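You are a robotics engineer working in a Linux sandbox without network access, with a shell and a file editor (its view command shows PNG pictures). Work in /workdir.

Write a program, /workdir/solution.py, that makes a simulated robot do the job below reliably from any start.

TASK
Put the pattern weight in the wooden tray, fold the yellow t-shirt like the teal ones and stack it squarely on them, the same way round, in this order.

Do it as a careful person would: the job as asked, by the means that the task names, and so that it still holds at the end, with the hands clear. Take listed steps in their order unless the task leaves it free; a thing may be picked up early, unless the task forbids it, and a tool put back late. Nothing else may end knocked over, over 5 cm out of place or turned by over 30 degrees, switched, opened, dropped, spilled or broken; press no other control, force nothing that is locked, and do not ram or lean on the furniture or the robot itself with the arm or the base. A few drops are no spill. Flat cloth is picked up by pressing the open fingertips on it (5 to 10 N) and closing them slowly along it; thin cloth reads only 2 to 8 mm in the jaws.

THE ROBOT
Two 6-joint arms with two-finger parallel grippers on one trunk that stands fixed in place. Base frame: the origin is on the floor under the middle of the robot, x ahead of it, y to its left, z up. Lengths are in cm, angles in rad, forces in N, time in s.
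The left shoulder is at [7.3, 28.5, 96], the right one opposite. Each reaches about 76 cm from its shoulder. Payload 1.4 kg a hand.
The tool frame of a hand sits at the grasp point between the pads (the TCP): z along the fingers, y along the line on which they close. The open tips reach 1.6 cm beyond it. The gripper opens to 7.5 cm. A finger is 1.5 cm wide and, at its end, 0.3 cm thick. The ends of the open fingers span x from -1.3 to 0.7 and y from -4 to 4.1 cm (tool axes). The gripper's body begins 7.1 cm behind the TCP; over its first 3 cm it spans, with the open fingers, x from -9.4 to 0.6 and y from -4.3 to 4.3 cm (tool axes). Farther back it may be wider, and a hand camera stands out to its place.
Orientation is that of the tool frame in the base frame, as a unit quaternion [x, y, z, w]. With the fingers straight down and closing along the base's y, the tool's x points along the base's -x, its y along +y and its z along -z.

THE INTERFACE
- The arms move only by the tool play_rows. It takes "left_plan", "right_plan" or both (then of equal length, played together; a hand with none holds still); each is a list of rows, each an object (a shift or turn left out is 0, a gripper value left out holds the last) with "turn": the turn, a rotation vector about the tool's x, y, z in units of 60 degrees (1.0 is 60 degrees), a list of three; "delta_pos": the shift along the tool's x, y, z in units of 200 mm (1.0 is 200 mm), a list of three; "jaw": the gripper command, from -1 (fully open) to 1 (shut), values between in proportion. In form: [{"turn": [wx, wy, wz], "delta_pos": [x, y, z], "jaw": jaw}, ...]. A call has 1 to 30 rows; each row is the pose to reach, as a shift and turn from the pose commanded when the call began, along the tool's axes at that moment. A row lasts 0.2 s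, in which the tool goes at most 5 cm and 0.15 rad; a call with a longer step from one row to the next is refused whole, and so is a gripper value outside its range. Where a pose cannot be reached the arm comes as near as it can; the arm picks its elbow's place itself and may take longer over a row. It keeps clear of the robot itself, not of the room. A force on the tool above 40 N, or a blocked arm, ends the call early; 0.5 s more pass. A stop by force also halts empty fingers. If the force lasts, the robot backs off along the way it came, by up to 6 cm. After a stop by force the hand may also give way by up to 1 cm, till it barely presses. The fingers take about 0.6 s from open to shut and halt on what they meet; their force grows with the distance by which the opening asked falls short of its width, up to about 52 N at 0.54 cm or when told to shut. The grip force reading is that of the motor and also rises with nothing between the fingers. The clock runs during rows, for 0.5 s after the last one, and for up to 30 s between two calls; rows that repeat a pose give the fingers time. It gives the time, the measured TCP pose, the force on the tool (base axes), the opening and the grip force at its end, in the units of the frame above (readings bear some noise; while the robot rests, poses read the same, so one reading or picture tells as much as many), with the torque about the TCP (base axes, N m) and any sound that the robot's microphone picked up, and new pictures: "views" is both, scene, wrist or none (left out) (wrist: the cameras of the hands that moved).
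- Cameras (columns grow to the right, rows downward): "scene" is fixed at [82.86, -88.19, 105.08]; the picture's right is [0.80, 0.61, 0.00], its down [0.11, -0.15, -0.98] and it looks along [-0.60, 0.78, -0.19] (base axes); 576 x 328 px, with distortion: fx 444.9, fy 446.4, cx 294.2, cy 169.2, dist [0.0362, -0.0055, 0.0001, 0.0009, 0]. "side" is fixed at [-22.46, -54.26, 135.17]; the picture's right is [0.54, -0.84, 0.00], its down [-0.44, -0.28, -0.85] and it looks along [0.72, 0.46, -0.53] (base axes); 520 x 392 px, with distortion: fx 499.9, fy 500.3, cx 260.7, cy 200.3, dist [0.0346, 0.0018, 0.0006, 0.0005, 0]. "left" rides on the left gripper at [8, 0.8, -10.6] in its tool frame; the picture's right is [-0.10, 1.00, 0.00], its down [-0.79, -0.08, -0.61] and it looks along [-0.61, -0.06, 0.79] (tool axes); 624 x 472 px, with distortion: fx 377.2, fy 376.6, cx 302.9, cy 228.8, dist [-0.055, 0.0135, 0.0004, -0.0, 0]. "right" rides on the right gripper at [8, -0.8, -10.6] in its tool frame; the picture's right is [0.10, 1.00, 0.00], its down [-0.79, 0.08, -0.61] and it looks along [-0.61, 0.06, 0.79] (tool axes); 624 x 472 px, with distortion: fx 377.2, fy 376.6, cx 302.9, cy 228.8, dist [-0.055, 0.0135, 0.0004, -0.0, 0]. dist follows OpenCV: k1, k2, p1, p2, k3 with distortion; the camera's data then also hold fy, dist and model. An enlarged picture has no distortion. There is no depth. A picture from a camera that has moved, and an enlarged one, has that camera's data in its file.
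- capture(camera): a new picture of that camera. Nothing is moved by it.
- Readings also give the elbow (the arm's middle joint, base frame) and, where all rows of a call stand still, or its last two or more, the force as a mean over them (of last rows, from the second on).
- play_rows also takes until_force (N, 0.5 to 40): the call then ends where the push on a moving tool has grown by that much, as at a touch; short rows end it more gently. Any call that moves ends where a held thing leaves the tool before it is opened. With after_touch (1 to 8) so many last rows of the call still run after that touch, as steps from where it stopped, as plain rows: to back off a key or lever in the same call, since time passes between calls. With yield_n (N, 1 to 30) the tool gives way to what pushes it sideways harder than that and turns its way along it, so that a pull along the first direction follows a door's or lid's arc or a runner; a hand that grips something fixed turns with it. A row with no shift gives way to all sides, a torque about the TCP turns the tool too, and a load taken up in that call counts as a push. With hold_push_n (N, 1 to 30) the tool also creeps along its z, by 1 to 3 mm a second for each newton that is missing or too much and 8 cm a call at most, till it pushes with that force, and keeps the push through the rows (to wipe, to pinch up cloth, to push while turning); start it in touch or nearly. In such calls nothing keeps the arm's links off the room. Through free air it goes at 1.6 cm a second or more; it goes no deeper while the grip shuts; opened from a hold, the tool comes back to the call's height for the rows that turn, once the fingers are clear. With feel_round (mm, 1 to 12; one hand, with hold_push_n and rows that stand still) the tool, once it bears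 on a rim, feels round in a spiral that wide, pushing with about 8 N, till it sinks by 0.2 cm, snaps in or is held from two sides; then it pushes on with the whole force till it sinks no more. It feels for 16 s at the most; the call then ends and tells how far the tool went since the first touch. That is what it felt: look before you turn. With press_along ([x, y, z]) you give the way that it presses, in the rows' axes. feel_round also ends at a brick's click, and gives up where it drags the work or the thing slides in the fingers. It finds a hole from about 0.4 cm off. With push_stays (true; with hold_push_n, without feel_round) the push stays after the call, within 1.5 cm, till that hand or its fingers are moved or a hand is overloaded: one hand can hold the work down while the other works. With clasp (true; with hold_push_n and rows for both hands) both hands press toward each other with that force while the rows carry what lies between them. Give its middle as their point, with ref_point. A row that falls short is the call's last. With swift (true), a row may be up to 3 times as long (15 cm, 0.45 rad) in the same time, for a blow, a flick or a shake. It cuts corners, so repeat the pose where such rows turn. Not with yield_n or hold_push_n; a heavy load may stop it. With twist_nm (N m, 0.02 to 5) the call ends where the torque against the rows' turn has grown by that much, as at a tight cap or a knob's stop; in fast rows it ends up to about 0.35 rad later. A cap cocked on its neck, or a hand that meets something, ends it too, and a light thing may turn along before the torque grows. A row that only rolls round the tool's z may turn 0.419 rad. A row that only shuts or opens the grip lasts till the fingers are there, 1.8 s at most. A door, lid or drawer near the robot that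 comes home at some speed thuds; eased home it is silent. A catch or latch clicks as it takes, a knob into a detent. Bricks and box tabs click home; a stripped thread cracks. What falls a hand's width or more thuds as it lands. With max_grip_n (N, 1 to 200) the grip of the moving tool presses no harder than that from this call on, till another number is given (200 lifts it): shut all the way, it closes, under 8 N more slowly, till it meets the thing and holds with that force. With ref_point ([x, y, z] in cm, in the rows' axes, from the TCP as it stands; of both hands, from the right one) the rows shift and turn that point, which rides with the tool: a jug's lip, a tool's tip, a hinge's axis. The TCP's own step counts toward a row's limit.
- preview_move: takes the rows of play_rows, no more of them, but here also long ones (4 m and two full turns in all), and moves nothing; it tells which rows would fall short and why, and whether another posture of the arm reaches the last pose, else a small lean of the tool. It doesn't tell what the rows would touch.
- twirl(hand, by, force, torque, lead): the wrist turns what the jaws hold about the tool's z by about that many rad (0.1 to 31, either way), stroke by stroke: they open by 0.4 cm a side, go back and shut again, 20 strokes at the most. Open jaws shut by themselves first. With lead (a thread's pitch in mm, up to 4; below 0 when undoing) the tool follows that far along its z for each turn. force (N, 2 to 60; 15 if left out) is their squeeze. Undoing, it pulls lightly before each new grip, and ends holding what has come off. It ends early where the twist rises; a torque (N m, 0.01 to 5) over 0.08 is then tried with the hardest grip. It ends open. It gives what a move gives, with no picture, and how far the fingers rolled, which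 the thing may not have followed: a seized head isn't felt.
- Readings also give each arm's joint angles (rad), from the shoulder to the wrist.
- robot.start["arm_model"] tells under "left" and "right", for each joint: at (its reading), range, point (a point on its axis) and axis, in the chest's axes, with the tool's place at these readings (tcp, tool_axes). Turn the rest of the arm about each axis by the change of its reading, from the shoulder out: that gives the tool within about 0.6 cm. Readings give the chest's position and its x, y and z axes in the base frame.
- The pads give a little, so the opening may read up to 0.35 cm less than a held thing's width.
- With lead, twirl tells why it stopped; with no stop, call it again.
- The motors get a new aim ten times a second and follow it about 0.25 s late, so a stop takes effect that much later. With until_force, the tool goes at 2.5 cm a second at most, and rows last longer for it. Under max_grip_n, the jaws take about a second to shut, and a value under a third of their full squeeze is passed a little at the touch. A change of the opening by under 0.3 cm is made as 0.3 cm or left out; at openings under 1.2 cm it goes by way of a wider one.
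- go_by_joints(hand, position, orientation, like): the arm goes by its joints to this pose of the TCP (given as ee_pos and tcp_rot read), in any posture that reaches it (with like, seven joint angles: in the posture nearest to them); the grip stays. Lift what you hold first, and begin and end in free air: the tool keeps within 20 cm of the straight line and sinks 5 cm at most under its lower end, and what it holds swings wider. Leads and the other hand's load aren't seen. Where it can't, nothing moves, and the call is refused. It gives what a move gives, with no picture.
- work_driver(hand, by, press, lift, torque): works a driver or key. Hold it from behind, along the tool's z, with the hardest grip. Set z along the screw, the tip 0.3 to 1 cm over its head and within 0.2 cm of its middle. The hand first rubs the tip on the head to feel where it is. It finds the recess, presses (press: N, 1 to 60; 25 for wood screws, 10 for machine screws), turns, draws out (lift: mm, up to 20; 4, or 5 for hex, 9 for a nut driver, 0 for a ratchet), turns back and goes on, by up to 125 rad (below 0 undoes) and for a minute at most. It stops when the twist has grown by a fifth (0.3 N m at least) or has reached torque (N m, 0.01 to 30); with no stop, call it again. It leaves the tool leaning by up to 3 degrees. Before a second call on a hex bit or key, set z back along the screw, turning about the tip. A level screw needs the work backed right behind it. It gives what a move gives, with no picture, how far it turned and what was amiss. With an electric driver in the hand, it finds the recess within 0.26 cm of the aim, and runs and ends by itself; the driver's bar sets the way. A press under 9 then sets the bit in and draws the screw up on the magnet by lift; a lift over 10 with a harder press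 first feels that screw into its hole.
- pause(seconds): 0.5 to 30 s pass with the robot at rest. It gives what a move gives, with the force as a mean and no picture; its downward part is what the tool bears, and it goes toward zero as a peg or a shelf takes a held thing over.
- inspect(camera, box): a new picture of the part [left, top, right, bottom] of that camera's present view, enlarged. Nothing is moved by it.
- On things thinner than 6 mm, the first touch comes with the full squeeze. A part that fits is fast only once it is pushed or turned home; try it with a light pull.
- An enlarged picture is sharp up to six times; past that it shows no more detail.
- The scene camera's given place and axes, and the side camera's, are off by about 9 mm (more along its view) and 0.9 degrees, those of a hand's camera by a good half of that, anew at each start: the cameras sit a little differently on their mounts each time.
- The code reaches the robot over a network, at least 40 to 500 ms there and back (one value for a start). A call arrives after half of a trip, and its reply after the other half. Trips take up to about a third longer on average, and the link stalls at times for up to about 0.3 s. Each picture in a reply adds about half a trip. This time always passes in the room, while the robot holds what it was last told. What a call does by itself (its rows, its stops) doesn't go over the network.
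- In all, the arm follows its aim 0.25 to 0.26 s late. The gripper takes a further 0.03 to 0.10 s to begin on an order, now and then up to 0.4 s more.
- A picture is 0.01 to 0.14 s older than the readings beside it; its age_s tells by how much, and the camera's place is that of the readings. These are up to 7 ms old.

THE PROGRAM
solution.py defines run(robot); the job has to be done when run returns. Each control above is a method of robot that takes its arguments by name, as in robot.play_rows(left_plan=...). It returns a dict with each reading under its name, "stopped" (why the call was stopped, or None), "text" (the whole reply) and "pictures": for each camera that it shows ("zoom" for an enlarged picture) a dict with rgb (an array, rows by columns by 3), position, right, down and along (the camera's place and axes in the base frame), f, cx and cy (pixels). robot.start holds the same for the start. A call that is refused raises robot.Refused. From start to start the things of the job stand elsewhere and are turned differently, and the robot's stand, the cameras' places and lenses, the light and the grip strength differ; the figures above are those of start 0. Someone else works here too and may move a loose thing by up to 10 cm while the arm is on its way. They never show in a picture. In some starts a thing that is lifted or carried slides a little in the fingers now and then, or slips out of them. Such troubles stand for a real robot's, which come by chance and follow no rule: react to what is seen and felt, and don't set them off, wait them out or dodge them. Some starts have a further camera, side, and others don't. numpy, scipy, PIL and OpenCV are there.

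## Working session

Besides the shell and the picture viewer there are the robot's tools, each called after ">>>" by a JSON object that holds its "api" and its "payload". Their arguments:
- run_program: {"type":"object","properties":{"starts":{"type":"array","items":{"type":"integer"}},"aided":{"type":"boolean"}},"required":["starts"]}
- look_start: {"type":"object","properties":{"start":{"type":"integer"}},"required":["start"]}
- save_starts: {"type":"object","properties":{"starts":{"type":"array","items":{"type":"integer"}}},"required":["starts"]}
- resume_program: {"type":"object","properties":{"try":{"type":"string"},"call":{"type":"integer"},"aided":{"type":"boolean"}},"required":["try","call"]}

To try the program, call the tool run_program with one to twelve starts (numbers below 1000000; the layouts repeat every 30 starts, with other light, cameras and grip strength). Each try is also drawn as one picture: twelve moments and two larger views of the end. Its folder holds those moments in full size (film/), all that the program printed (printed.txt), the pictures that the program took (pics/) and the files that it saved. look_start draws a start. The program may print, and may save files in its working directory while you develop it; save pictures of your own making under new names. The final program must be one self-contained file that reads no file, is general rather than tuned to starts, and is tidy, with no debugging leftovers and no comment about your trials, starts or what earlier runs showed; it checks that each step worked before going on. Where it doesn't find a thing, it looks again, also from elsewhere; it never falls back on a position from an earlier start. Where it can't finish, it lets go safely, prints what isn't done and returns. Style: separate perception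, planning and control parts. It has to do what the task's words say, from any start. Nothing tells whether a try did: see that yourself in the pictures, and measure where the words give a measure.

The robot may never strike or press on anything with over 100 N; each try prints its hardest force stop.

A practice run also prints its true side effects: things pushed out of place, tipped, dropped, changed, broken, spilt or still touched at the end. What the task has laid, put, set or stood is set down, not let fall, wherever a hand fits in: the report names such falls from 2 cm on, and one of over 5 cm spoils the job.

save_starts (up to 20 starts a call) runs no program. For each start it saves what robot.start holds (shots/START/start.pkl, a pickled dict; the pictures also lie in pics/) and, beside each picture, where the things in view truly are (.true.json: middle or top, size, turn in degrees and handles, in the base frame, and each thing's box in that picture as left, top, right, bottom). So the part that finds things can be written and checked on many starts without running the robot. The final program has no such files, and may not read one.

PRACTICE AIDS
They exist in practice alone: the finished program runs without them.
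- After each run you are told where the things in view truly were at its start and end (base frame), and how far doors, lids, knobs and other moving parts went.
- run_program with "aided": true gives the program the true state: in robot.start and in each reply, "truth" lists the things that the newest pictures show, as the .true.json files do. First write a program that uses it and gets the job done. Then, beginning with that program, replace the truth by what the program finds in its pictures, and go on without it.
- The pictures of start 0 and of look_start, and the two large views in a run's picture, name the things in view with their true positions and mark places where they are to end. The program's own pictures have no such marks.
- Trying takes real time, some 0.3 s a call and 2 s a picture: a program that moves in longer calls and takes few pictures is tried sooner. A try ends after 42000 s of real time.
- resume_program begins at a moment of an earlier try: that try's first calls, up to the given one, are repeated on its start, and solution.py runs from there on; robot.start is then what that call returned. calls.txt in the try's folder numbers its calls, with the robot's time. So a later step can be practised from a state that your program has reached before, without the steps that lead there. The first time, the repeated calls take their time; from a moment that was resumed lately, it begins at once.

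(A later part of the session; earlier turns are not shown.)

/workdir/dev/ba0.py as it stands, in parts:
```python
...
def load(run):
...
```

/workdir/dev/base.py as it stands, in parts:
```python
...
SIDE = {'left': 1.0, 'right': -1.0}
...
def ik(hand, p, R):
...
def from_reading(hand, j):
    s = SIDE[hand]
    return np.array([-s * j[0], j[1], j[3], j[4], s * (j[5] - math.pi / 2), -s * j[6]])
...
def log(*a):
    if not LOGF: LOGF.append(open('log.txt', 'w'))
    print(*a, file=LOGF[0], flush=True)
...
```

View /workdir/tmp/m.png

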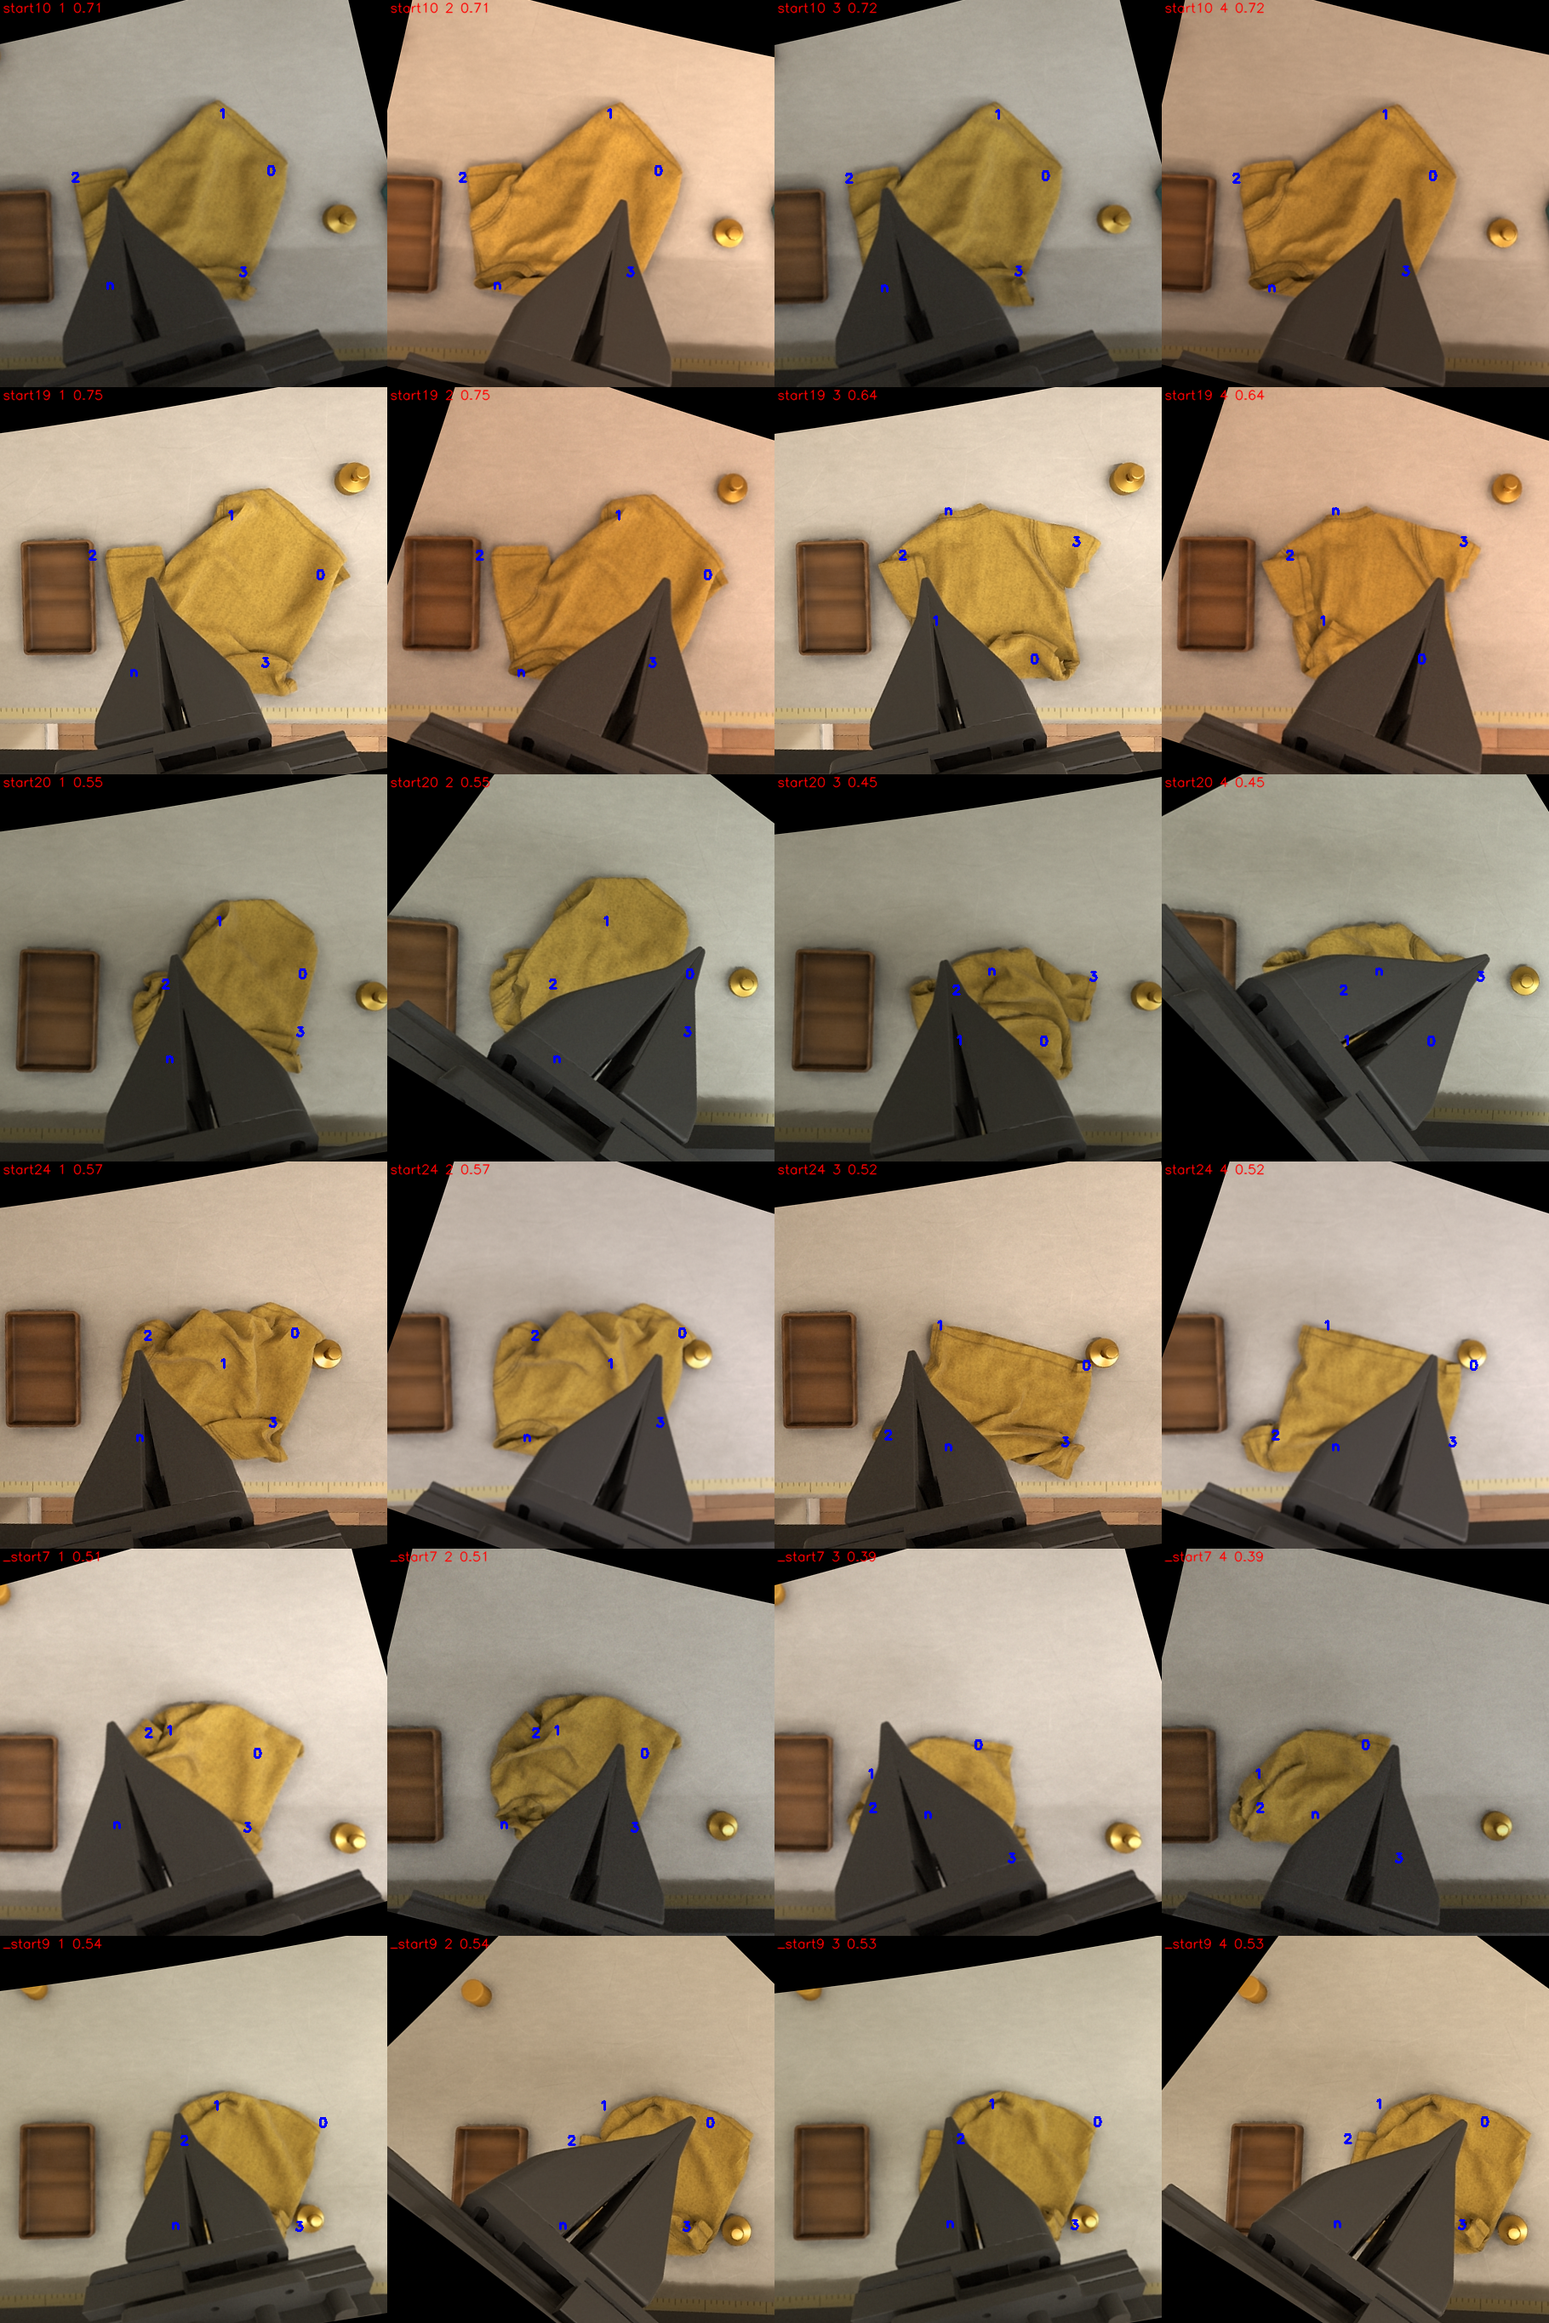

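```bash
cd /workdir/dev; cat > a2.py <<'E'
from base import *
import glob,sys
for run in sorted(glob.glob('../runs/'+sys.argv[1]+'*'))[:2]:
    L=pickle.load(open(run+'/log.pkl','rb'))
    for h in SIDE:
        prev=None
        for tag,r in L:
            if 'aim' not in r or tag=='stretch': continue
            q=ik(h,*r['aim'][h]);qm=from_reading(h,r[h+'_joint angles'])
            if prev is not None and np.abs(q-prev).max()<1e-3: continue
            prev=q
            print(run[-2:],h[0],'%-8s'%tag,r['dir'][h].round().astype(int),np.degrees(qm-q).round(1))
E
python3 a2.py 006 | head -64
```

```text
10 l above    [-1  1 -1  1 -1  1] [ 0.  -1.6  4.  -0.1 -0.8 -0.1]
10 l pinch    [-1  1  1 -1 -1  1] [-0.2 -2.4  1.1  2.4 -2.2  2.2]
10 l lift     [-1 -1 -1  1 -1  1] [ 0.  -1.8  3.  -3.4 -2.1  2.4]
10 l hang     [ 1 -1 -1 -1 -1  1] [ 0.3 -0.2 -0.3  0.1 -1.5  1.8]
10 l hang     [-1  1 -1  1 -1  1] [-0.8  0.3  0.4 -0.2 -4.1  1.7]
10 l lay      [-1 -1  1 -1 -1  1] [-0.3 -0.1 -0.4 -1.6 -3.9  1.7]
10 l release  [-1 -1 -1  1 -1  1] [-0.1 -0.7  0.4 -2.5 -2.4  2. ]
10 l look     [-1  1 -1  1  1  1] [-0.2  0.5 -0.1  0.6  0.4  0.9]
10 l look     [ 1 -1  1 -1 -1 -1] [-0.1 -0.4  0.  -0.6 -0.7 -1.4]
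10 l above    [-1  1 -1 -1 -1 -1] [-0.   0.2 -0.1 -0.6 -2.5 -2. ]
10 l pinch    [-1  1  1 -1 -1 -1] [-0.2 -1.4 -0.7  3.3 -2.1 -2.1]
10 l lift     [-1 -1 -1  1 -1 -1] [-0.1 -0.3 -1.6 -1.  -1.  -1.8]
10 l hang     [-1 -1 -1 -1  1  1] [-0.1  0.7 -2.2  1.2  1.3  1.6]
10 l hang     [-1 -1  1  1  1  1] [-0.   0.6 -1.3  1.9  2.2  2.1]
10 l lay      [-1 -1  1 -1  1  1] [ 0.2 -0.3 -0.3  2.3  2.3  2.6]
10 l release  [-1 -1 -1  1  1  1] [ 0.2 -0.4 -1.4 -0.6  2.3  2.6]
10 l look     [-1  1 -1  1  1  1] [ 0.6  1.  -1.4  1.4 -0.3  1.6]
10 l look     [ 1 -1  1 -1 -1 -1] [-0.5  0.1 -1.1  0.6 -0.1 -1.8]
10 r above    [ 1  1 -1 -1  1 -1] [-0.2 -0.2  1.1 -0.9  0.9 -0.9]
10 r pinch    [ 1  1  1 -1  1 -1] [ 0.2 -1.8 -0.   3.4  3.1 -2.3]
10 r lift     [ 1 -1 -1  1  1 -1] [ 0.2 -0.8  0.4 -2.2  2.2 -2.4]
10 r hang     [ 1 -1 -1 -1 -1  0] [-0.5 -0.3  0.2 -0.3 -0.8 -0.1]
10 r hang     [ 1  1 -1  0 -1  0] [ 0.8  0.7 -0.  -0.4  0.8 -0.2]
10 r lay      [ 1 -1  1 -1 -1  0] [-0.1 -1.   0.9 -2.4  0.9 -0.8]
10 r release  [ 1 -1 -1  1 -1  0] [ 0.  -0.9 -0.1 -1.9 -0.9 -0.9]
10 r look     [-1 -1 -1  1 -1  0] [ 0.1 -0.1  0.1  0.3 -1.7 -0.4]
10 r look     [ 1  1 -1  0 -1 -1] [-0.1  0.   0.7 -0.4 -0.4 -1.6]
10 r park     [-1 -1  1  1  1  1] [ 0.2 -0.7  0.7  0.6  0.9  1.7]
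10 r above    [ 1  1  1 -1  1  1] [-0.3  0.2  0.8 -0.6  1.7  1.7]
10 r pinch    [ 1  1  1 -1  1  1] [ 0.1 -2.6  0.6  4.7  2.3  1.9]
10 r lift     [ 1 -1 -1  1  1  1] [ 0.3 -0.9 -0.2 -2.6  0.5  1.9]
10 r hang     [-1 -1 -1 -1  1  1] [ 1.3 -0.6 -0.  -0.  -0.4  0.5]
10 r hang     [ 1 -1  1  1  1  1] [ 1.1 -0.9  0.4  0.6  0.2  1.2]
10 r lay      [ 1 -1  1 -1  1  1] [-0.4 -0.8  0.7  1.2  0.5  1.3]
10 r release  [ 1 -1 -1  1  1  1] [ 0.3 -1.5  0.5 -2.3  0.5  1.3]
10 r look     [-1  1 -1  1  1  1] [ 0.2 -0.2 -0.1  0.8  0.6  2.2]
10 r look     [ 1  1 -1  0 -1 -1] [ 0.4  0.7 -0.1  0.  -0.9 -1.2]
10 r park     [-1 -1  1  1  1  1] [ 0.5 -1.2  0.3  1.   0.3  2.1]
19 l above    [ 1  1 -1 -1 -1  1] [-0.   0.7 -2.1 -0.8 -0.9  1.7]
19 l pinch    [ 1  1  1 -1 -1  1] [-0.  -1.9 -0.   2.4 -3.1  2.2]
19 l lift     [ 1 -1 -1  1 -1  1] [ 0.1 -0.2  0.1 -2.3 -2.3  2.3]
19 l hang     [-1 -1 -1 -1  1  1] [-0.1  0.  -0.  -0.   1.   1.7]
19 l hang     [-1  1 -1 -1  1  1] [-0.4  0.5  0.3 -1.6 -0.7  1.8]
19 l lay      [-1 -1  1 -1  1  1] [-0.2  0.  -0.4 -1.6 -1.   1.1]
19 l release  [-1 -1 -1  1  1  1] [-0.2 -0.5 -0.1 -1.9  0.5  1.4]
19 l look     [-1  1 -1  1  1  1] [ 0.1  0.2 -0.   0.4  0.4  0.5]
19 l look     [ 1 -1  1  1 -1 -1] [-1.3 -0.6  0.4  1.2 -0.8 -1.3]
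19 l above    [-1  1 -1 -1 -1 -1] [-0.3  0.5 -1.5  0.2 -1.7 -3.2]
19 l pinch    [-1  1  1 -1 -1 -1] [-0.3 -2.1  0.5 -2.1 -1.6 -2.7]
19 l lift     [-1 -1 -1  1 -1 -1] [-0.3 -1.   0.5 -0.  -1.7 -2.6]
19 l hang     [ 1 -1 -1  1 -1  0] [-1.6 -0.1 -0.2 -3.  -3.8 -1.9]
19 l hang     [-1  1 -1  1 -1  0] [-1.2  0.2  0.3 -2.9 -5.8 -1.7]
19 l lay      [-1 -1  1 -1 -1  0] [-0.8 -0.2 -0.9 -4.8 -5.3 -1.6]
19 l release  [-1 -1 -1  1 -1  0] [-0.6 -0.7 -0.1 -1.8 -2.  -0.5]
19 l look     [-1  1 -1  1  1  1] [ 0.1  0.3 -0.3  0.6  0.3  0.4]
19 l look     [ 1 -1  1  1 -1 -1] [-1.3 -0.7  0.4  1.2 -1.1 -1.4]
19 r above    [ 1  1 -1 -1 -1  1] [ 0.2  0.3 -0.5 -0.4 -0.6  1.6]
19 r pinch    [ 1  1  1 -1 -1  1] [ 0.3 -1.8  0.   0.1 -0.4  2.4]
19 r lift     [ 1 -1 -1  1 -1  1] [ 0.3 -0.4  0.3 -2.6 -1.   2.4]
19 r hang     [ 1 -1 -1  0 -1  1] [-0.  -0.4  0.2 -0.8 -1.   2.2]
19 r hang     [ 1  1  0  1 -1  1] [0.6 0.4 0.2 0.3 0.5 2.9]
19 r lay      [ 1 -1  1 -1 -1  1] [-0.  -0.3 -0.3 -1.7  0.8  2.9]
19 r release  [ 1 -1 -1  1 -1  1] [-0.  -0.5 -0.  -2.  -0.6  2.5]
19 r look     [-1 -1 -1  1 -1  1] [-0.  -0.4  0.   0.5 -1.7  2.8]
```

```bash
cd /workdir; ls; ls dev runs; cat dev/base.py
```

```text
dev
pics
runs
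shots
solution.py
start0
tmp
dev:
a1.py
a2.py
ba0.py
ba1.py
ba2.py
ba3.py
base.py
e1.py
e2.py
e3.py
fake.py
kin0.py
mont.py
ortho.py
show.py
t0.py

runs:
002_start1
004_start10
005_start11
005_start14
005_start19
006_start10
006_start19
006_start20
006_start24
006_start7
006_start9
import math, time, pickle, json
import numpy as np, cv2
from scipy.spatial.transform import Rotation as Rot
np.set_printoptions(precision=2, suppress=True, linewidth=160)
SIDE = {'left': 1.0, 'right': -1.0}
R_DOWN = np.diag([-1.0, 1.0, -1.0])
R_ZERO = np.array([[0, 0, 1.0], [0, 1, 0], [-1, 0, 0]])
def rx(a): c, s = math.cos(a), math.sin(a); return np.array([[1, 0, 0], [0, c, -s], [0, s, c]])
def ry(a): c, s = math.cos(a), math.sin(a); return np.array([[c, 0, s], [0, 1, 0], [-s, 0, c]])
def rz(a): c, s = math.cos(a), math.sin(a); return np.array([[c, -s, 0], [s, c, 0], [0, 0, 1]])
def tool(yaw, tilt=0.0, lean=0.0): return rz(yaw) @ ry(-tilt) @ R_DOWN @ rx(lean)
LO = np.array([-2.58, -1.535, 0.035, -1.535, -1.535, -2.059]); HI = np.array([2.58, 2.059, 3.054, 1.535, 1.535, 2.059])
FORE = math.hypot(24.5, 6.0); FORE_A = math.atan2(6.0, 24.5)
def ik(hand, p, R):
    w = np.asarray(p, float) - 16.63 * R[:, 2] - 4.4 * R[:, 0] - (6.0, 30.0 * SIDE[hand], 96.0)
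    az = math.atan2(w[1], w[0])
    M = rz(-az) @ R @ R_ZERO.T
    psi = math.asin(max(-1, min(1, M[1, 0]))); phi = math.atan2(-M[2, 0], M[0, 0]); rho = math.atan2(-M[1, 2], M[1, 1])
    r = math.hypot(w[0], w[1]) - 2.0 - 7.4 * math.cos(phi); h = w[2] + 7.4 * math.sin(phi)
    d = math.hypot(r, h)
    c = (d * d - 26.4 ** 2 - FORE ** 2) / (2 * 26.4 * FORE)
    if abs(c) > 1: return None
    bend = math.acos(c)
    q2 = math.atan2(r, h) - math.atan2(FORE * math.sin(bend), 26.4 + FORE * math.cos(bend))
    q3 = bend + FORE_A
    return np.array([az, q2, q3, phi - q2 - q3 + math.pi / 2, psi, rho])
def margin(hand, p, R):
    q = ik(hand, p, R)
    if q is None: return -1.0
    return min((q - LO).min(), (HI - q).min(), q[2] - FORE_A - 0.25)
def fk(hand, q):
    az, q2, q3, q4, psi, rho = q
    A = rz(az); s = np.array([6.0, 30.0 * SIDE[hand], 96.0]) + A @ (2.0, 0, 0)
    e = s + A @ ry(q2) @ (0, 0, 26.4)
    j4 = e + A @ ry(q2 + q3 - math.pi / 2) @ (24.5, 0, 6.0)
    B = A @ ry(q2 + q3 + q4 - math.pi / 2)
    w = j4 + B @ (7.4, 0, 0)
    R = B @ rz(psi) @ rx(rho) @ R_ZERO
    return w + 16.63 * R[:, 2] + 4.4 * R[:, 0], R, (s, e, j4, w)
def from_reading(hand, j):
    s = SIDE[hand]
    return np.array([-s * j[0], j[1], j[3], j[4], s * (j[5] - math.pi / 2), -s * j[6]])
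def project(pic, P):
    d = np.asarray(P, float) - pic['position']
    x = d @ pic['right']; y = d @ pic['down']; z = d @ pic['along']
    z = np.maximum(z, 1e-3); x = x / z; y = y / z
    k = pic.get('dist', np.zeros(5)); r2 = x * x + y * y
    g = 1 + k[0] * r2 + k[1] * r2 * r2
    xd = x * g + 2 * k[2] * x * y + k[3] * (r2 + 2 * x * x); yd = y * g + k[2] * (r2 + 2 * y * y) + 2 * k[3] * x * y
    return np.stack([pic['cx'] + pic['f'] * xd, pic['cy'] + pic.get('fy', pic['f']) * yd], -1)
FRIC = np.radians([0.3, 1.25, 1.05, 1.4, 1.6, 2.5])
LOGF = []
def log(*a):
    if not LOGF: LOGF.append(open('log.txt', 'w'))
    print(*a, file=LOGF[0], flush=True)
def ease(s): return s * s * (3 - 2 * s)
def mixR(R0, R1, s): return R0 @ Rot.from_rotvec(Rot.from_matrix(R0.T @ R1).as_rotvec() * s).as_matrix()
class Arms:
    def __init__(self, robot):
        self.robot = robot; self.last = robot.start; self.log = []
        self.cmd = {h: self.meas(h) for h in SIDE}; self.aim = dict(self.cmd)
        self.q = {h: ik(h, *self.cmd[h]) for h in SIDE}; self.dir = {h: np.zeros(6) for h in SIDE}
        self.jaw = {h: -1.0 for h in SIDE}; self.t0 = time.time()
    def sync(self):
        for h in SIDE:
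            p = self.meas(h)[0] + (0, 0, 1); R = tool(0, 0.05)
            r = self.keep(self.robot.go_by_joints(hand=h, position=p.tolist(), orientation=Rot.from_matrix(R).as_quat().tolist()), 'sync')
            self.cmd[h] = self.aim[h] = (p, R); self.q[h] = ik(h, p, R); log('sync', h, p, self.meas(h)[0], r['time_s'])
    def meas(self, h):
        return np.array(self.last[h + '_ee_pos'], float), Rot.from_quat(self.last[h + '_tcp_rot']).as_matrix()
    def keep(self, r, tag=''):
        if 'left_ee_pos' in r: self.last = r
        self.log.append((tag, r)); return r
    def play(self, paths, tag='', **kw):
        out = {h: [] for h in paths}; prev = dict(self.aim)
        for i in range(len(next(iter(paths.values())))):
            m = max(max(math.ceil(np.linalg.norm(paths[h][i][0] - prev[h][0]) / 12.5), math.ceil(Rot.from_matrix(prev[h][1].T @ paths[h][i][1]).magnitude() / 0.34), 1) for h in paths)
            for h in paths:
                out[h] += self.line(prev[h], paths[h][i][:2], m, paths[h][i][2], False); prev[h] = paths[h][i][:2]
        paths = out
        n = len(next(iter(paths.values())))
        for i0 in range(0, n, 30):
            args = {}; end = {}
            for h, path in paths.items():
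                p0, R0 = self.cmd[h]; rows = []
                for p, R, jaw in path[i0:i0 + 30]:
                    q = ik(h, p, R); self.aim[h] = (np.array(p, float), R)
                    if q is not None:
                        self.dir[h] = np.clip(self.dir[h] + (q - self.q[h]) / 0.005, -1, 1); self.q[h] = q
                        p, R, _ = fk(h, q + FRIC * self.dir[h])
                    else: log('unreachable', h, p)
                    row = {'delta_pos': (R0.T @ (p - p0) / 20).tolist(), 'turn': (Rot.from_matrix(R0.T @ R).as_rotvec() / (math.pi / 3)).tolist()}
                    if jaw is not None: row['jaw'] = self.jaw[h] = float(jaw)
                    rows.append(row); end[h] = (np.array(p, float), R)
                args[h + '_plan'] = rows
            k = dict(kw)
            if i0 + 30 < n: k.pop('views', None)
            t = time.time(); ts = self.last['time_s']
            r = self.keep(self.robot.play_rows(**args, swift=True, **k), tag)
            r['aim'] = dict(self.aim); r['dir'] = dict(self.dir)
            for h, path in paths.items():
                self.cmd[h] = end[h]; p, R = self.aim[h]
                pm, Rm = self.meas(h)
                log(f"{len(self.log)} {tag} t={r['time_s']} n={len(args[h+'_plan'])} dt={r['time_s']-ts:.1f} real={time.time()-t:.0f} {h[0]} aim {p} err {pm-p} rot {np.degrees(Rot.from_matrix(R.T @ Rm).as_rotvec()).round(1)} F {r[h+'_ft_force']} w {r[h+'_gripper_width']} g {r[h+'_grasp_force']}", r['stopped'] or '')
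                if r['stopped']: self.cmd[h] = self.aim[h] = (pm, Rm); self.q[h] = ik(h, pm, Rm)
            if r['stopped']: break
        return r
    def line(self, a, b, n, jaw=None, smooth=True):
        f = ease if smooth else (lambda s: s)
        return [(a[0] + (np.array(b[0]) - a[0]) * f((i + 1) / n), mixR(a[1], b[1], f((i + 1) / n)), jaw) for i in range(n)]
    def move(self, goals, tag='', step=5.0, turn=0.17, jaw=None, n=None, **kw):
        m = n or 1
        for h, (p, R) in goals.items():
            p0, R0 = self.aim[h]
            m = max(m, math.ceil(np.linalg.norm(np.array(p) - p0) / step), math.ceil(Rot.from_matrix(R0.T @ R).magnitude() / turn))
        return self.play({h: self.line(self.aim[h], g, m, jaw) for h, g in goals.items()}, tag, **kw)
    def joints(self, goals, tag='', jaw=None, **kw):
        q0 = {h: ik(h, *self.aim[h]) for h in goals}; q1 = {h: ik(h, *goals[h]) for h in goals}
        for m in range(2, 200):
            paths = {h: [fk(h, q0[h] + (q1[h] - q0[h]) * ease((i + 1) / m))[:2] + (jaw,) for i in range(m)] for h in goals}
            ok = True
            for h, path in paths.items():
                prev = self.aim[h]
                for p, R, _ in path:
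                    if np.linalg.norm(p - prev[0]) > 9 or Rot.from_matrix(prev[1].T @ R).magnitude() > 0.3: ok = False
                    prev = (p, R)
            if ok: break
        return self.play(paths, tag, **kw)
    def save(self, name='log.pkl'):
        pickle.dump([('start', dict(self.robot.start))] + [(t, dict(r)) for t, r in self.log], open(name, 'wb'))
def shirt(r):
    for t in r.get('truth', []) or []:
        if 'yellow' in t['name']: return t
CAMP={'left':np.array([8,0.8,-10.6]),'right':np.array([8,-0.8,-10.6])}
def camrot(h):
    s=SIDE[h]
    C=np.stack([[-0.1*s,1,0],[-0.79,-0.08*s,-0.61],[-0.61,-0.06*s,0.79]],1);U,_,V=np.linalg.svd(C);return U@V
CAMR={h:camrot(h) for h in SIDE}
def reach(h,p,yaw=None,m=0.08,extra=0.0,dz=(0,)):
    p=np.array(p,float)
    if yaw is None: yaw=math.atan2(p[1]-30*SIDE[h],p[0]-6)
    for t in range(0,120,1):
        if all(margin(h,p+(0,0,z),tool(yaw,math.radians(t)))>m for z in dz): return p,tool(yaw,math.radians(t)+extra)
def park(h): return reach(h,(22,45*SIDE[h],100))
LAYOUT={(52.6, -12.9): 0, (48.0, -8.1): 1, (53.7, -11.4): 2, (51.2, -7.0): 3, (35.7, 31.7): 4, (57.3, -4.3): 5, (55.1, 7.0): 6, (35.6, -0.3): 7, (41.2, -18.2): 8, (35.4, -7.8): 9, (40.2, -7.5): 10, (46.4, -7.7): 11, (52.1, -7.2): 12, (56.8, -6.1): 13, (49.8, -4.9): 14, (41.9, -11.3): 15, (46.1, -3.0): 16, (47.7, -18.1): 17, (53.0, -20.6): 18, (45.9, -5.0): 19, (39.4, -9.4): 20, (48.7, 0.9): 21, (49.3, -9.4): 22, (35.7, 27.2): 23, (43.2, -4.5): 24, (53.9, -4.4): 25, (51.4, -0.3): 26, (59.3, 6.5): 27, (56.9, -11.8): 28, (60.3, -8.5): 29}
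```

```bash
cd /workdir; cat dev/e3.py; cat dev/ba3.py; cat dev/ortho.py; cat dev/show.py; cat dev/fake.py
```

```text
def jawfor(w): return 1-2*w/7.5
def viewpose(h,xy,up=10,zmax=130):
    best=None
    for z in range(96,zmax,2):
        c=[]
        for yaw in range(-180,180,5):
            Rc=rz(math.radians(yaw))@np.array([[0,1,0],[1,0,0],[0,0,-1.]])@rx(math.radians(-up))
            R=Rc@CAMR[h].T;p=np.array([*xy,z])-R@CAMP[h]
            m=margin(h,p,R)
            if m>0.07: c.append((m,yaw,p,R))
        if c: best=max(c,key=lambda t:t[0])[2:]
    return best
def pinch(A,pts,w=4.0,yaws={},press=1.3,nclose=4):
    G={h:reach(h,(p[0],p[1],75.7),yaws.get(h),m=0.1,dz=(0,9)) for h,p in pts.items()}
    A.joints({h:(p+(0,0,9),R) for h,(p,R) in G.items()},'above',jaw=jawfor(w))
    P={}
    for h,(p,R) in G.items():
        lo=p-(0,0,press)
        P[h]=A.line(A.aim[h],(lo,R),4)+[(lo,R,None)]+[(lo,R,jawfor(w*(1-(i+1)/nclose))) for i in range(nclose)]
    return A.play(P,'pinch',views='wrist')
def pair(x,y,z,d,tilt=None):
    out={}
    for h in SIDE:
        p,R=reach(h,(x,y+SIDE[h]*d/2,z),m=0.1)
        t=math.acos(-R[2,2]);want=np.interp(z,[80,118],[0.1,1.05])
        if t<want:
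            R2=tool(math.atan2(p[1]-30*SIDE[h],p[0]-6),want)
            if margin(h,p,R2)>0.05: R=R2
        out[h]=(p,R)
    return out
def follow(A,pts,tag,**kw):
    return A.play({h:[pair(*p)[h]+(None,) for p in pts] for h in SIDE},tag,**kw)
def seg(a,b,n,smooth=True):
    a=np.array(a,float);b=np.array(b,float)
    return [a+(b-a)*(ease((i+1)/n) if smooth else (i+1)/n) for i in range(n)]
def hang(A,x,y,z,d,dmax):
    A.move({h:(A.aim[h][0]+(0,0,10),A.aim[h][1]) for h in SIDE},'lift')
    r=A.move(pair(x,y,z,d),'hang',views='both');log(shirt(r))
    while d<dmax:
        d+=2
        r=A.move(pair(x,y,z,d),'stretch',n=2)
        dm=A.meas('left')[0][1]-A.meas('right')[0][1];log('d',d,dm)
        if d-dm>1.8: break
    r=A.move(pair(x,y,z,d-1.5),'hang',views='both');log(shirt(r))
    r=A.keep(A.robot.capture(camera='side'))
    return d-1.5
def lay(A,mode,x,y,z,d,xe):
    if 'shake' in mode:
        s=[]
        for k in range(3): s+=[(x,y,z+4,d),(x,y,z-4,d)]
        follow(A,s+[(x,y,z,d)]*2,'shake',views='scene')
    if 'fling' in mode:
        pts=seg((x,y,z,d),(x-14,y,z,d),4)+[(x-6,y,z,d),(x+4,y,z-1,d),(x+13,y,z-4,d),(x+15,y,z-10,d),(x+11,y,z-20,d),(x+4,y,87,d),(x-3,y,81,d)]
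        pts+=seg(pts[-1],(xe,y,78,d),4)
    else:
        pts=seg((x,y,z,d),(x+17,y,z-3,d),5)+seg((x+17,y,z-3,d),(x+17,y,z-12,d),3)+seg((x+17,y,z-12,d),(x-2,y,81,d),7,False)
        pts+=seg(pts[-1],(xe,y,78,d),4)
    follow(A,pts,'lay',views='scene')
    P={h:[A.aim[h]+(jawfor(4),)]*2+A.line(A.aim[h],(A.aim[h][0]+(0,0,12),A.aim[h][1]),3) for h in SIDE}
    A.play(P,'release')
def look(A,y,x0):
    r=A.joints({'left':viewpose('left',(x0+12,y+8),0),'right':park('right')},'look',jaw=1,views='both');log(shirt(r))
    r2=A.joints({'right':viewpose('right',(x0+12,y-8),0),'left':park('left')},'look',jaw=1,views='wrist');log(shirt(r2))
    A.joints({'right':park('right')},'park')
    return shirt(r2) or shirt(r)
def run(robot):
    A=Arms(robot)
    try:
        Y=shirt(robot.start);k=LAYOUT[tuple(Y['centre'][:2])]
        mode,second={7:('drag','sleeve'),9:('shake drag','hem'),10:('fling','sleeve'),20:('shake fling','hem'),19:('fling','hem'),24:('shake drag','sleeve')}[k]
        tray=[t for t in robot.start['truth'] if 'tray' in t['name'] and 'centre' in t][0]['centre']
        A.sync()
        c=np.array(Y['centre']);n=np.array(Y['neck']);s=np.array(Y['own_corners'][3])
        n=n+(c-n)/np.linalg.norm(c-n)*1.2;s=s+(c-s)/np.linalg.norm(c-s)*-2.0
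        co=np.array(Y['corners']);s=co[np.argmax(np.linalg.norm(co-c,axis=1))];s=s+(c-s)/np.linalg.norm(c-s)*2
        y=tray[1]-27;xe=max(27,tray[0]-14)
        pinch(A,{'left':n,'right':s})
        d=hang(A,42,y,118,18,34)
        lay(A,mode,42,y,118,d,xe)
        Y=look(A,y,xe)
        oc=np.array(Y['own_corners']);c=np.array(Y['centre'])
        pts=oc[2:] if second=='sleeve' else oc[:2]
        pts=[p+(c-p)/np.linalg.norm(c-p)*1.5 for p in pts]
        pts=sorted(pts,key=lambda p:p[1])
        if np.linalg.norm(pts[0]-pts[1])>12:
            pinch(A,{'left':pts[1],'right':pts[0]})
            d=hang(A,42,y,118,*((32,60) if second=='sleeve' else (22,40)))
            lay(A,mode,42,y,118,d,xe)
            Y=look(A,y,xe)
    finally:
        A.save()
        print('real',time.time()-A.t0)
from base import *
from scipy.optimize._numdiff import approx_derivative
import sys
src=open('ba2.py').read();exec(src[src.index('def axes'):src.index('for s in (11')])
for s in (11,14,19):
    V,M=pickle.load(open(f'../tmp/ba{s}.pkl','rb'))
    rng=np.random.default_rng(0)
    I=[];J=[];A=[];B=[]
    for i,j,a,b in M:
        k=rng.permutation(len(a))[:25]
        I+=[i]*len(k);J+=[j]*len(k);A.append(a[k]);B.append(b[k])
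    I=np.array(I);J=np.array(J);A=np.vstack(A);B=np.vstack(B);A=np.c_[A,np.ones(len(A))];B=np.c_[B,np.ones(len(B))]
    n=len(V);P=np.array([v['p'] for v in V]);R=np.array([v['R'] for v in V]);C=np.array([v['C'] for v in V]);c=np.array([v['c'] for v in V])
    H=np.array([v['h']=='right' for v in V]).astype(int)
    G=[axes(v['h'],v['q']) for v in V];AX=np.array([g[0] for g in G]);PT=np.array([g[1] for g in G]);TAU=np.array([g[2] for g in G])
    SG=np.clip(np.array([v['dq'] for v in V])/0.02,-1,1)
    anch=[]
    things={t['name']:t for v in V for t in v['truth'] if 'centre' in t}
    for i,v in enumerate(V):
        im=v['pic']['rgb'].astype(float);sat=(im[...,0]-im[...,2])/(im[...,0]+im[...,2]+10)
        k,lab,st,cen=cv2.connectedComponentsWithStats(cv2.morphologyEx((sat>0.27).astype(np.uint8),cv2.MORPH_CLOSE,np.ones((3,3))))
        for nm in('beeswax','pattern weight'):
            if nm not in things: continue
            t=things[nm]
            a=np.linspace(0,6.28,24);r=t['size'][0]/2;z0,z1=t['foot_top_z']
            rings=[(r,z0),(r,z1)] if t['name']=='beeswax' else [(r,z0),(r,z0+1.2),(1.0,z1)]
            pts=np.vstack([np.c_[t['centre'][0]+rr*np.cos(a),t['centre'][1]+rr*np.sin(a),a*0+z] for rr,z in rings])
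            u=project(v['pic'],pts);lo,hi=u.min(0),u.max(0)
            for j in range(1,k):
                if np.linalg.norm(cen[j]-(lo+hi)/2)<45 and np.all(np.abs(st[j,2:4]/(hi-lo)-1)<0.22) and st[j,4]>0.5*np.prod(hi-lo) and st[j,:2].min()>1:
                    anch.append((i,pts,np.r_[st[j,:2]-0.5,st[j,:2]+st[j,2:4]-0.5]))
    for name,sig in dict(offb=[1,1,0,0],offbt=[1,1,0,1],all=[1,1,1,1]).items():
        sg=np.tile(np.r_[[0.05*sig[0]]*6,[0.02*sig[1]]*6,np.array([0,.003,.005,.02,.02,.02])*sig[2],[0.01]*3,[0.4]*3,[2.0*sig[3]]*3],2)
        def poses(x):
            x=(x*sg).reshape(2,27)[H]
            dq=x[:,:6]+x[:,6:12]*SG+x[:,12:18]*TAU
            Cc=R@Rot.from_rotvec(x[:,18:21]).as_matrix()@R.transpose(0,2,1)@C;cc=c+np.einsum('nij,nj->ni',R,x[:,21:24]);pp=P
            for j in range(5,-1,-1):
                D=Rot.from_rotvec(AX[:,j]*dq[:,j:j+1]).as_matrix()
                Cc=D@Cc;cc=PT[:,j]+np.einsum('nij,nj->ni',D,cc-PT[:,j]);pp=PT[:,j]+np.einsum('nij,nj->ni',D,pp-PT[:,j])
            return Cc,cc+x[:,24:],pp+x[:,24:]
        def res(x):
            Cc,cc,_=poses(x)
            a=np.einsum('nij,nj->ni',Cc[I],A);b=np.einsum('nij,nj->ni',Cc[J],B);t=cc[J]-cc[I]
            na=np.cross(t,a);nb=np.cross(t,b);e=[]
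            for i,pts,box in anch:
                u=project(dict(V[i]['pic'],position=cc[i],right=Cc[i][:,0],down=Cc[i][:,1],along=Cc[i][:,2]),pts)
                e.append((u.min(0)+u.max(0))/2-(box[:2]+box[2:])/2)
            return np.r_[(na*b).sum(1)/np.sqrt((na*na).sum(1)+(nb*nb).sum(1))*377,np.ravel(e),x]
        x=np.zeros(54);m=len(I)+2*len(anch)
        for it in range(16):
            r=res(x);Jm=approx_derivative(res,x,method='2-point')
            sc=max(1,20*0.7**it);w=np.ones(len(r));w[:len(I)]=1/(1+(r[:len(I)]/sc)**2)/max(sc,0.7)**2/20
            w[len(I):m]=1/(1+(r[len(I):m]/sc/2)**2)/sc**2
            x-=np.linalg.solve(Jm.T@(Jm*w[:,None]),Jm.T@(w*r))
        r=res(x);print(s,name,'med res %.2f anch %.2f'%(np.median(np.abs(r[:len(I)])),np.median(np.abs(r[len(I):m]))),len(anch))
        X=(x*sg).reshape(2,9,3);X[:,:7]*=57.3
        for k in range(2): print('   off',X[k,:2].ravel(),'g',X[k,4:6].ravel(),'mount',X[k,6:8].ravel(),'t',X[k,8],'tcp',(poses(x)[2]-P)[H==k].mean(0),(poses(x)[2]-P)[H==k].std(0))
import pickle,numpy as np,cv2,json,sys
def project(pic,P):
    d=P-pic['position']
    x=d@pic['right'];y=d@pic['down'];z=d@pic['along']
    z=np.maximum(z,1e-3);x=x/z;y=y/z
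    k=pic.get('dist',np.zeros(5));r2=x*x+y*y
    g=1+k[0]*r2+k[1]*r2*r2
    xd=x*g+2*k[2]*x*y+k[3]*(r2+2*x*x);yd=y*g+k[2]*(r2+2*y*y)+2*k[3]*x*y
    return np.stack([pic['cx']+pic['f']*xd,pic['cy']+pic.get('fy',pic['f'])*yd],-1)
def ortho(pic,z=74,xr=(0,110),yr=(-100,70),s=3):
    X,Y=np.meshgrid(np.arange(xr[1],xr[0],-1/s),np.arange(yr[1],yr[0],-1/s),indexing='ij')
    uv=project(pic,np.stack([X,Y,X*0+z],-1)).astype(np.float32)
    return cv2.remap(pic['rgb'],uv[...,0],uv[...,1],cv2.INTER_LINEAR)
if __name__=='__main__':
    rows=[]
    for s in [0,9,27,4,17]:
        d=pickle.load(open(f'shots/{s}/start.pkl','rb'))
        r=[]
        for c in ['left','right','scene']:
            o=ortho(d['pictures'][c]).copy()
            for x in range(0,111,10): cv2.line(o,(0,(110-x)*3),(510,(110-x)*3),(255,0,0) if x%50==0 else (0,90,200),1)
            for y in range(-100,71,10): cv2.line(o,((70-y)*3,0),((70-y)*3,330),(255,0,0) if y%50==0 else (0,90,200),1)
            r.append(o)
        rows.append(np.hstack(r))
    cv2.imwrite('tmp/o.png',np.vstack(rows)[:,:,::-1])
from base import *
from mont import mont
import sys,glob
def ortho(pic,z=74.3,xr=(10,75),yr=(-35,30),s=7):
    X,Y=np.meshgrid(np.arange(xr[1],xr[0],-1/s),np.arange(yr[1],yr[0],-1/s),indexing='ij')
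    uv=project(pic,np.stack([X,Y,X*0+z],-1)).astype(np.float32)
    return cv2.remap(pic['rgb'],uv[...,0],uv[...,1],cv2.INTER_CUBIC)
ims=[];lab=[]
for run in sorted(glob.glob('../runs/'+sys.argv[1]+'*')):
    L=pickle.load(open(run+'/log.pkl','rb'));k=0
    for tag,r in L:
        if tag=='look':
            h=['left','right'][k%2];k+=1
            o=ortho(r['pictures'][h])[:,:,::-1].copy();y=shirt(r)
            if y:
                for i,p in enumerate(y['own_corners']+[y['neck']]): cv2.putText(o,'0123n'[i],(int((30-p[1])*7)-4,int((75-p[0])*7)+4),0,0.5,(255,0,0),2)
            ims.append(o);lab.append(run[-7:]+' %d %s'%(k,y and y['lies_open']))
cv2.imwrite('../tmp/m.png',mont(ims,4,455,455,lab))
import pickle,numpy as np,json,glob,sys,runpy,os
from scipy.spatial.transform import Rotation as Rot
class Fake:
    class Refused(Exception): pass
    def __init__(s,k):
        s.start=pickle.load(open(f'/workdir/shots/{k}/start.pkl','rb'))
        th=[t for f in glob.glob(f'/workdir/shots/{k}/pics/*.true.json') for t in json.load(open(f))['things']]
        s.start['truth']=th;s.st=dict(s.start)
    def rep(s): return dict(s.st)
    def go_by_joints(s,hand,position,orientation):
        s.st[hand+'_ee_pos']=position;s.st[hand+'_tcp_rot']=orientation;return s.rep()
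    def capture(s,camera): return s.rep()
    def pause(s,seconds): return s.rep()
    def play_rows(s,**k):
        for h in('left','right'):
            if h+'_plan' not in k: continue
            p0=np.array(s.st[h+'_ee_pos']);R0=Rot.from_quat(s.st[h+'_tcp_rot']);pp,Rp=p0,R0
            for i,r in enumerate(k[h+'_plan']):
                p=p0+R0.apply(np.array(r['delta_pos'])*20);R=R0*Rot.from_rotvec(np.array(r['turn'])*np.pi/3)
                if np.linalg.norm(p-pp)>15 or (Rp.inv()*R).magnitude()>0.45: print('TOO LONG',h,i,np.linalg.norm(p-pp),(Rp.inv()*R).magnitude(),p)
                pp,Rp=p,R
            s.st[h+'_ee_pos']=p.tolist();s.st[h+'_tcp_rot']=R.as_quat().tolist();n=len(k[h+'_plan'])
        s.st['time_s']+=0.2*n+0.6
        return s.rep()
if __name__=='__main__':
    os.chdir('/workdir/tmp')
    for k in sys.argv[1:]:
        f=Fake(int(k));runpy.run_path('/workdir/solution.py')['run'](f);print(k,f.st['time_s'])
```

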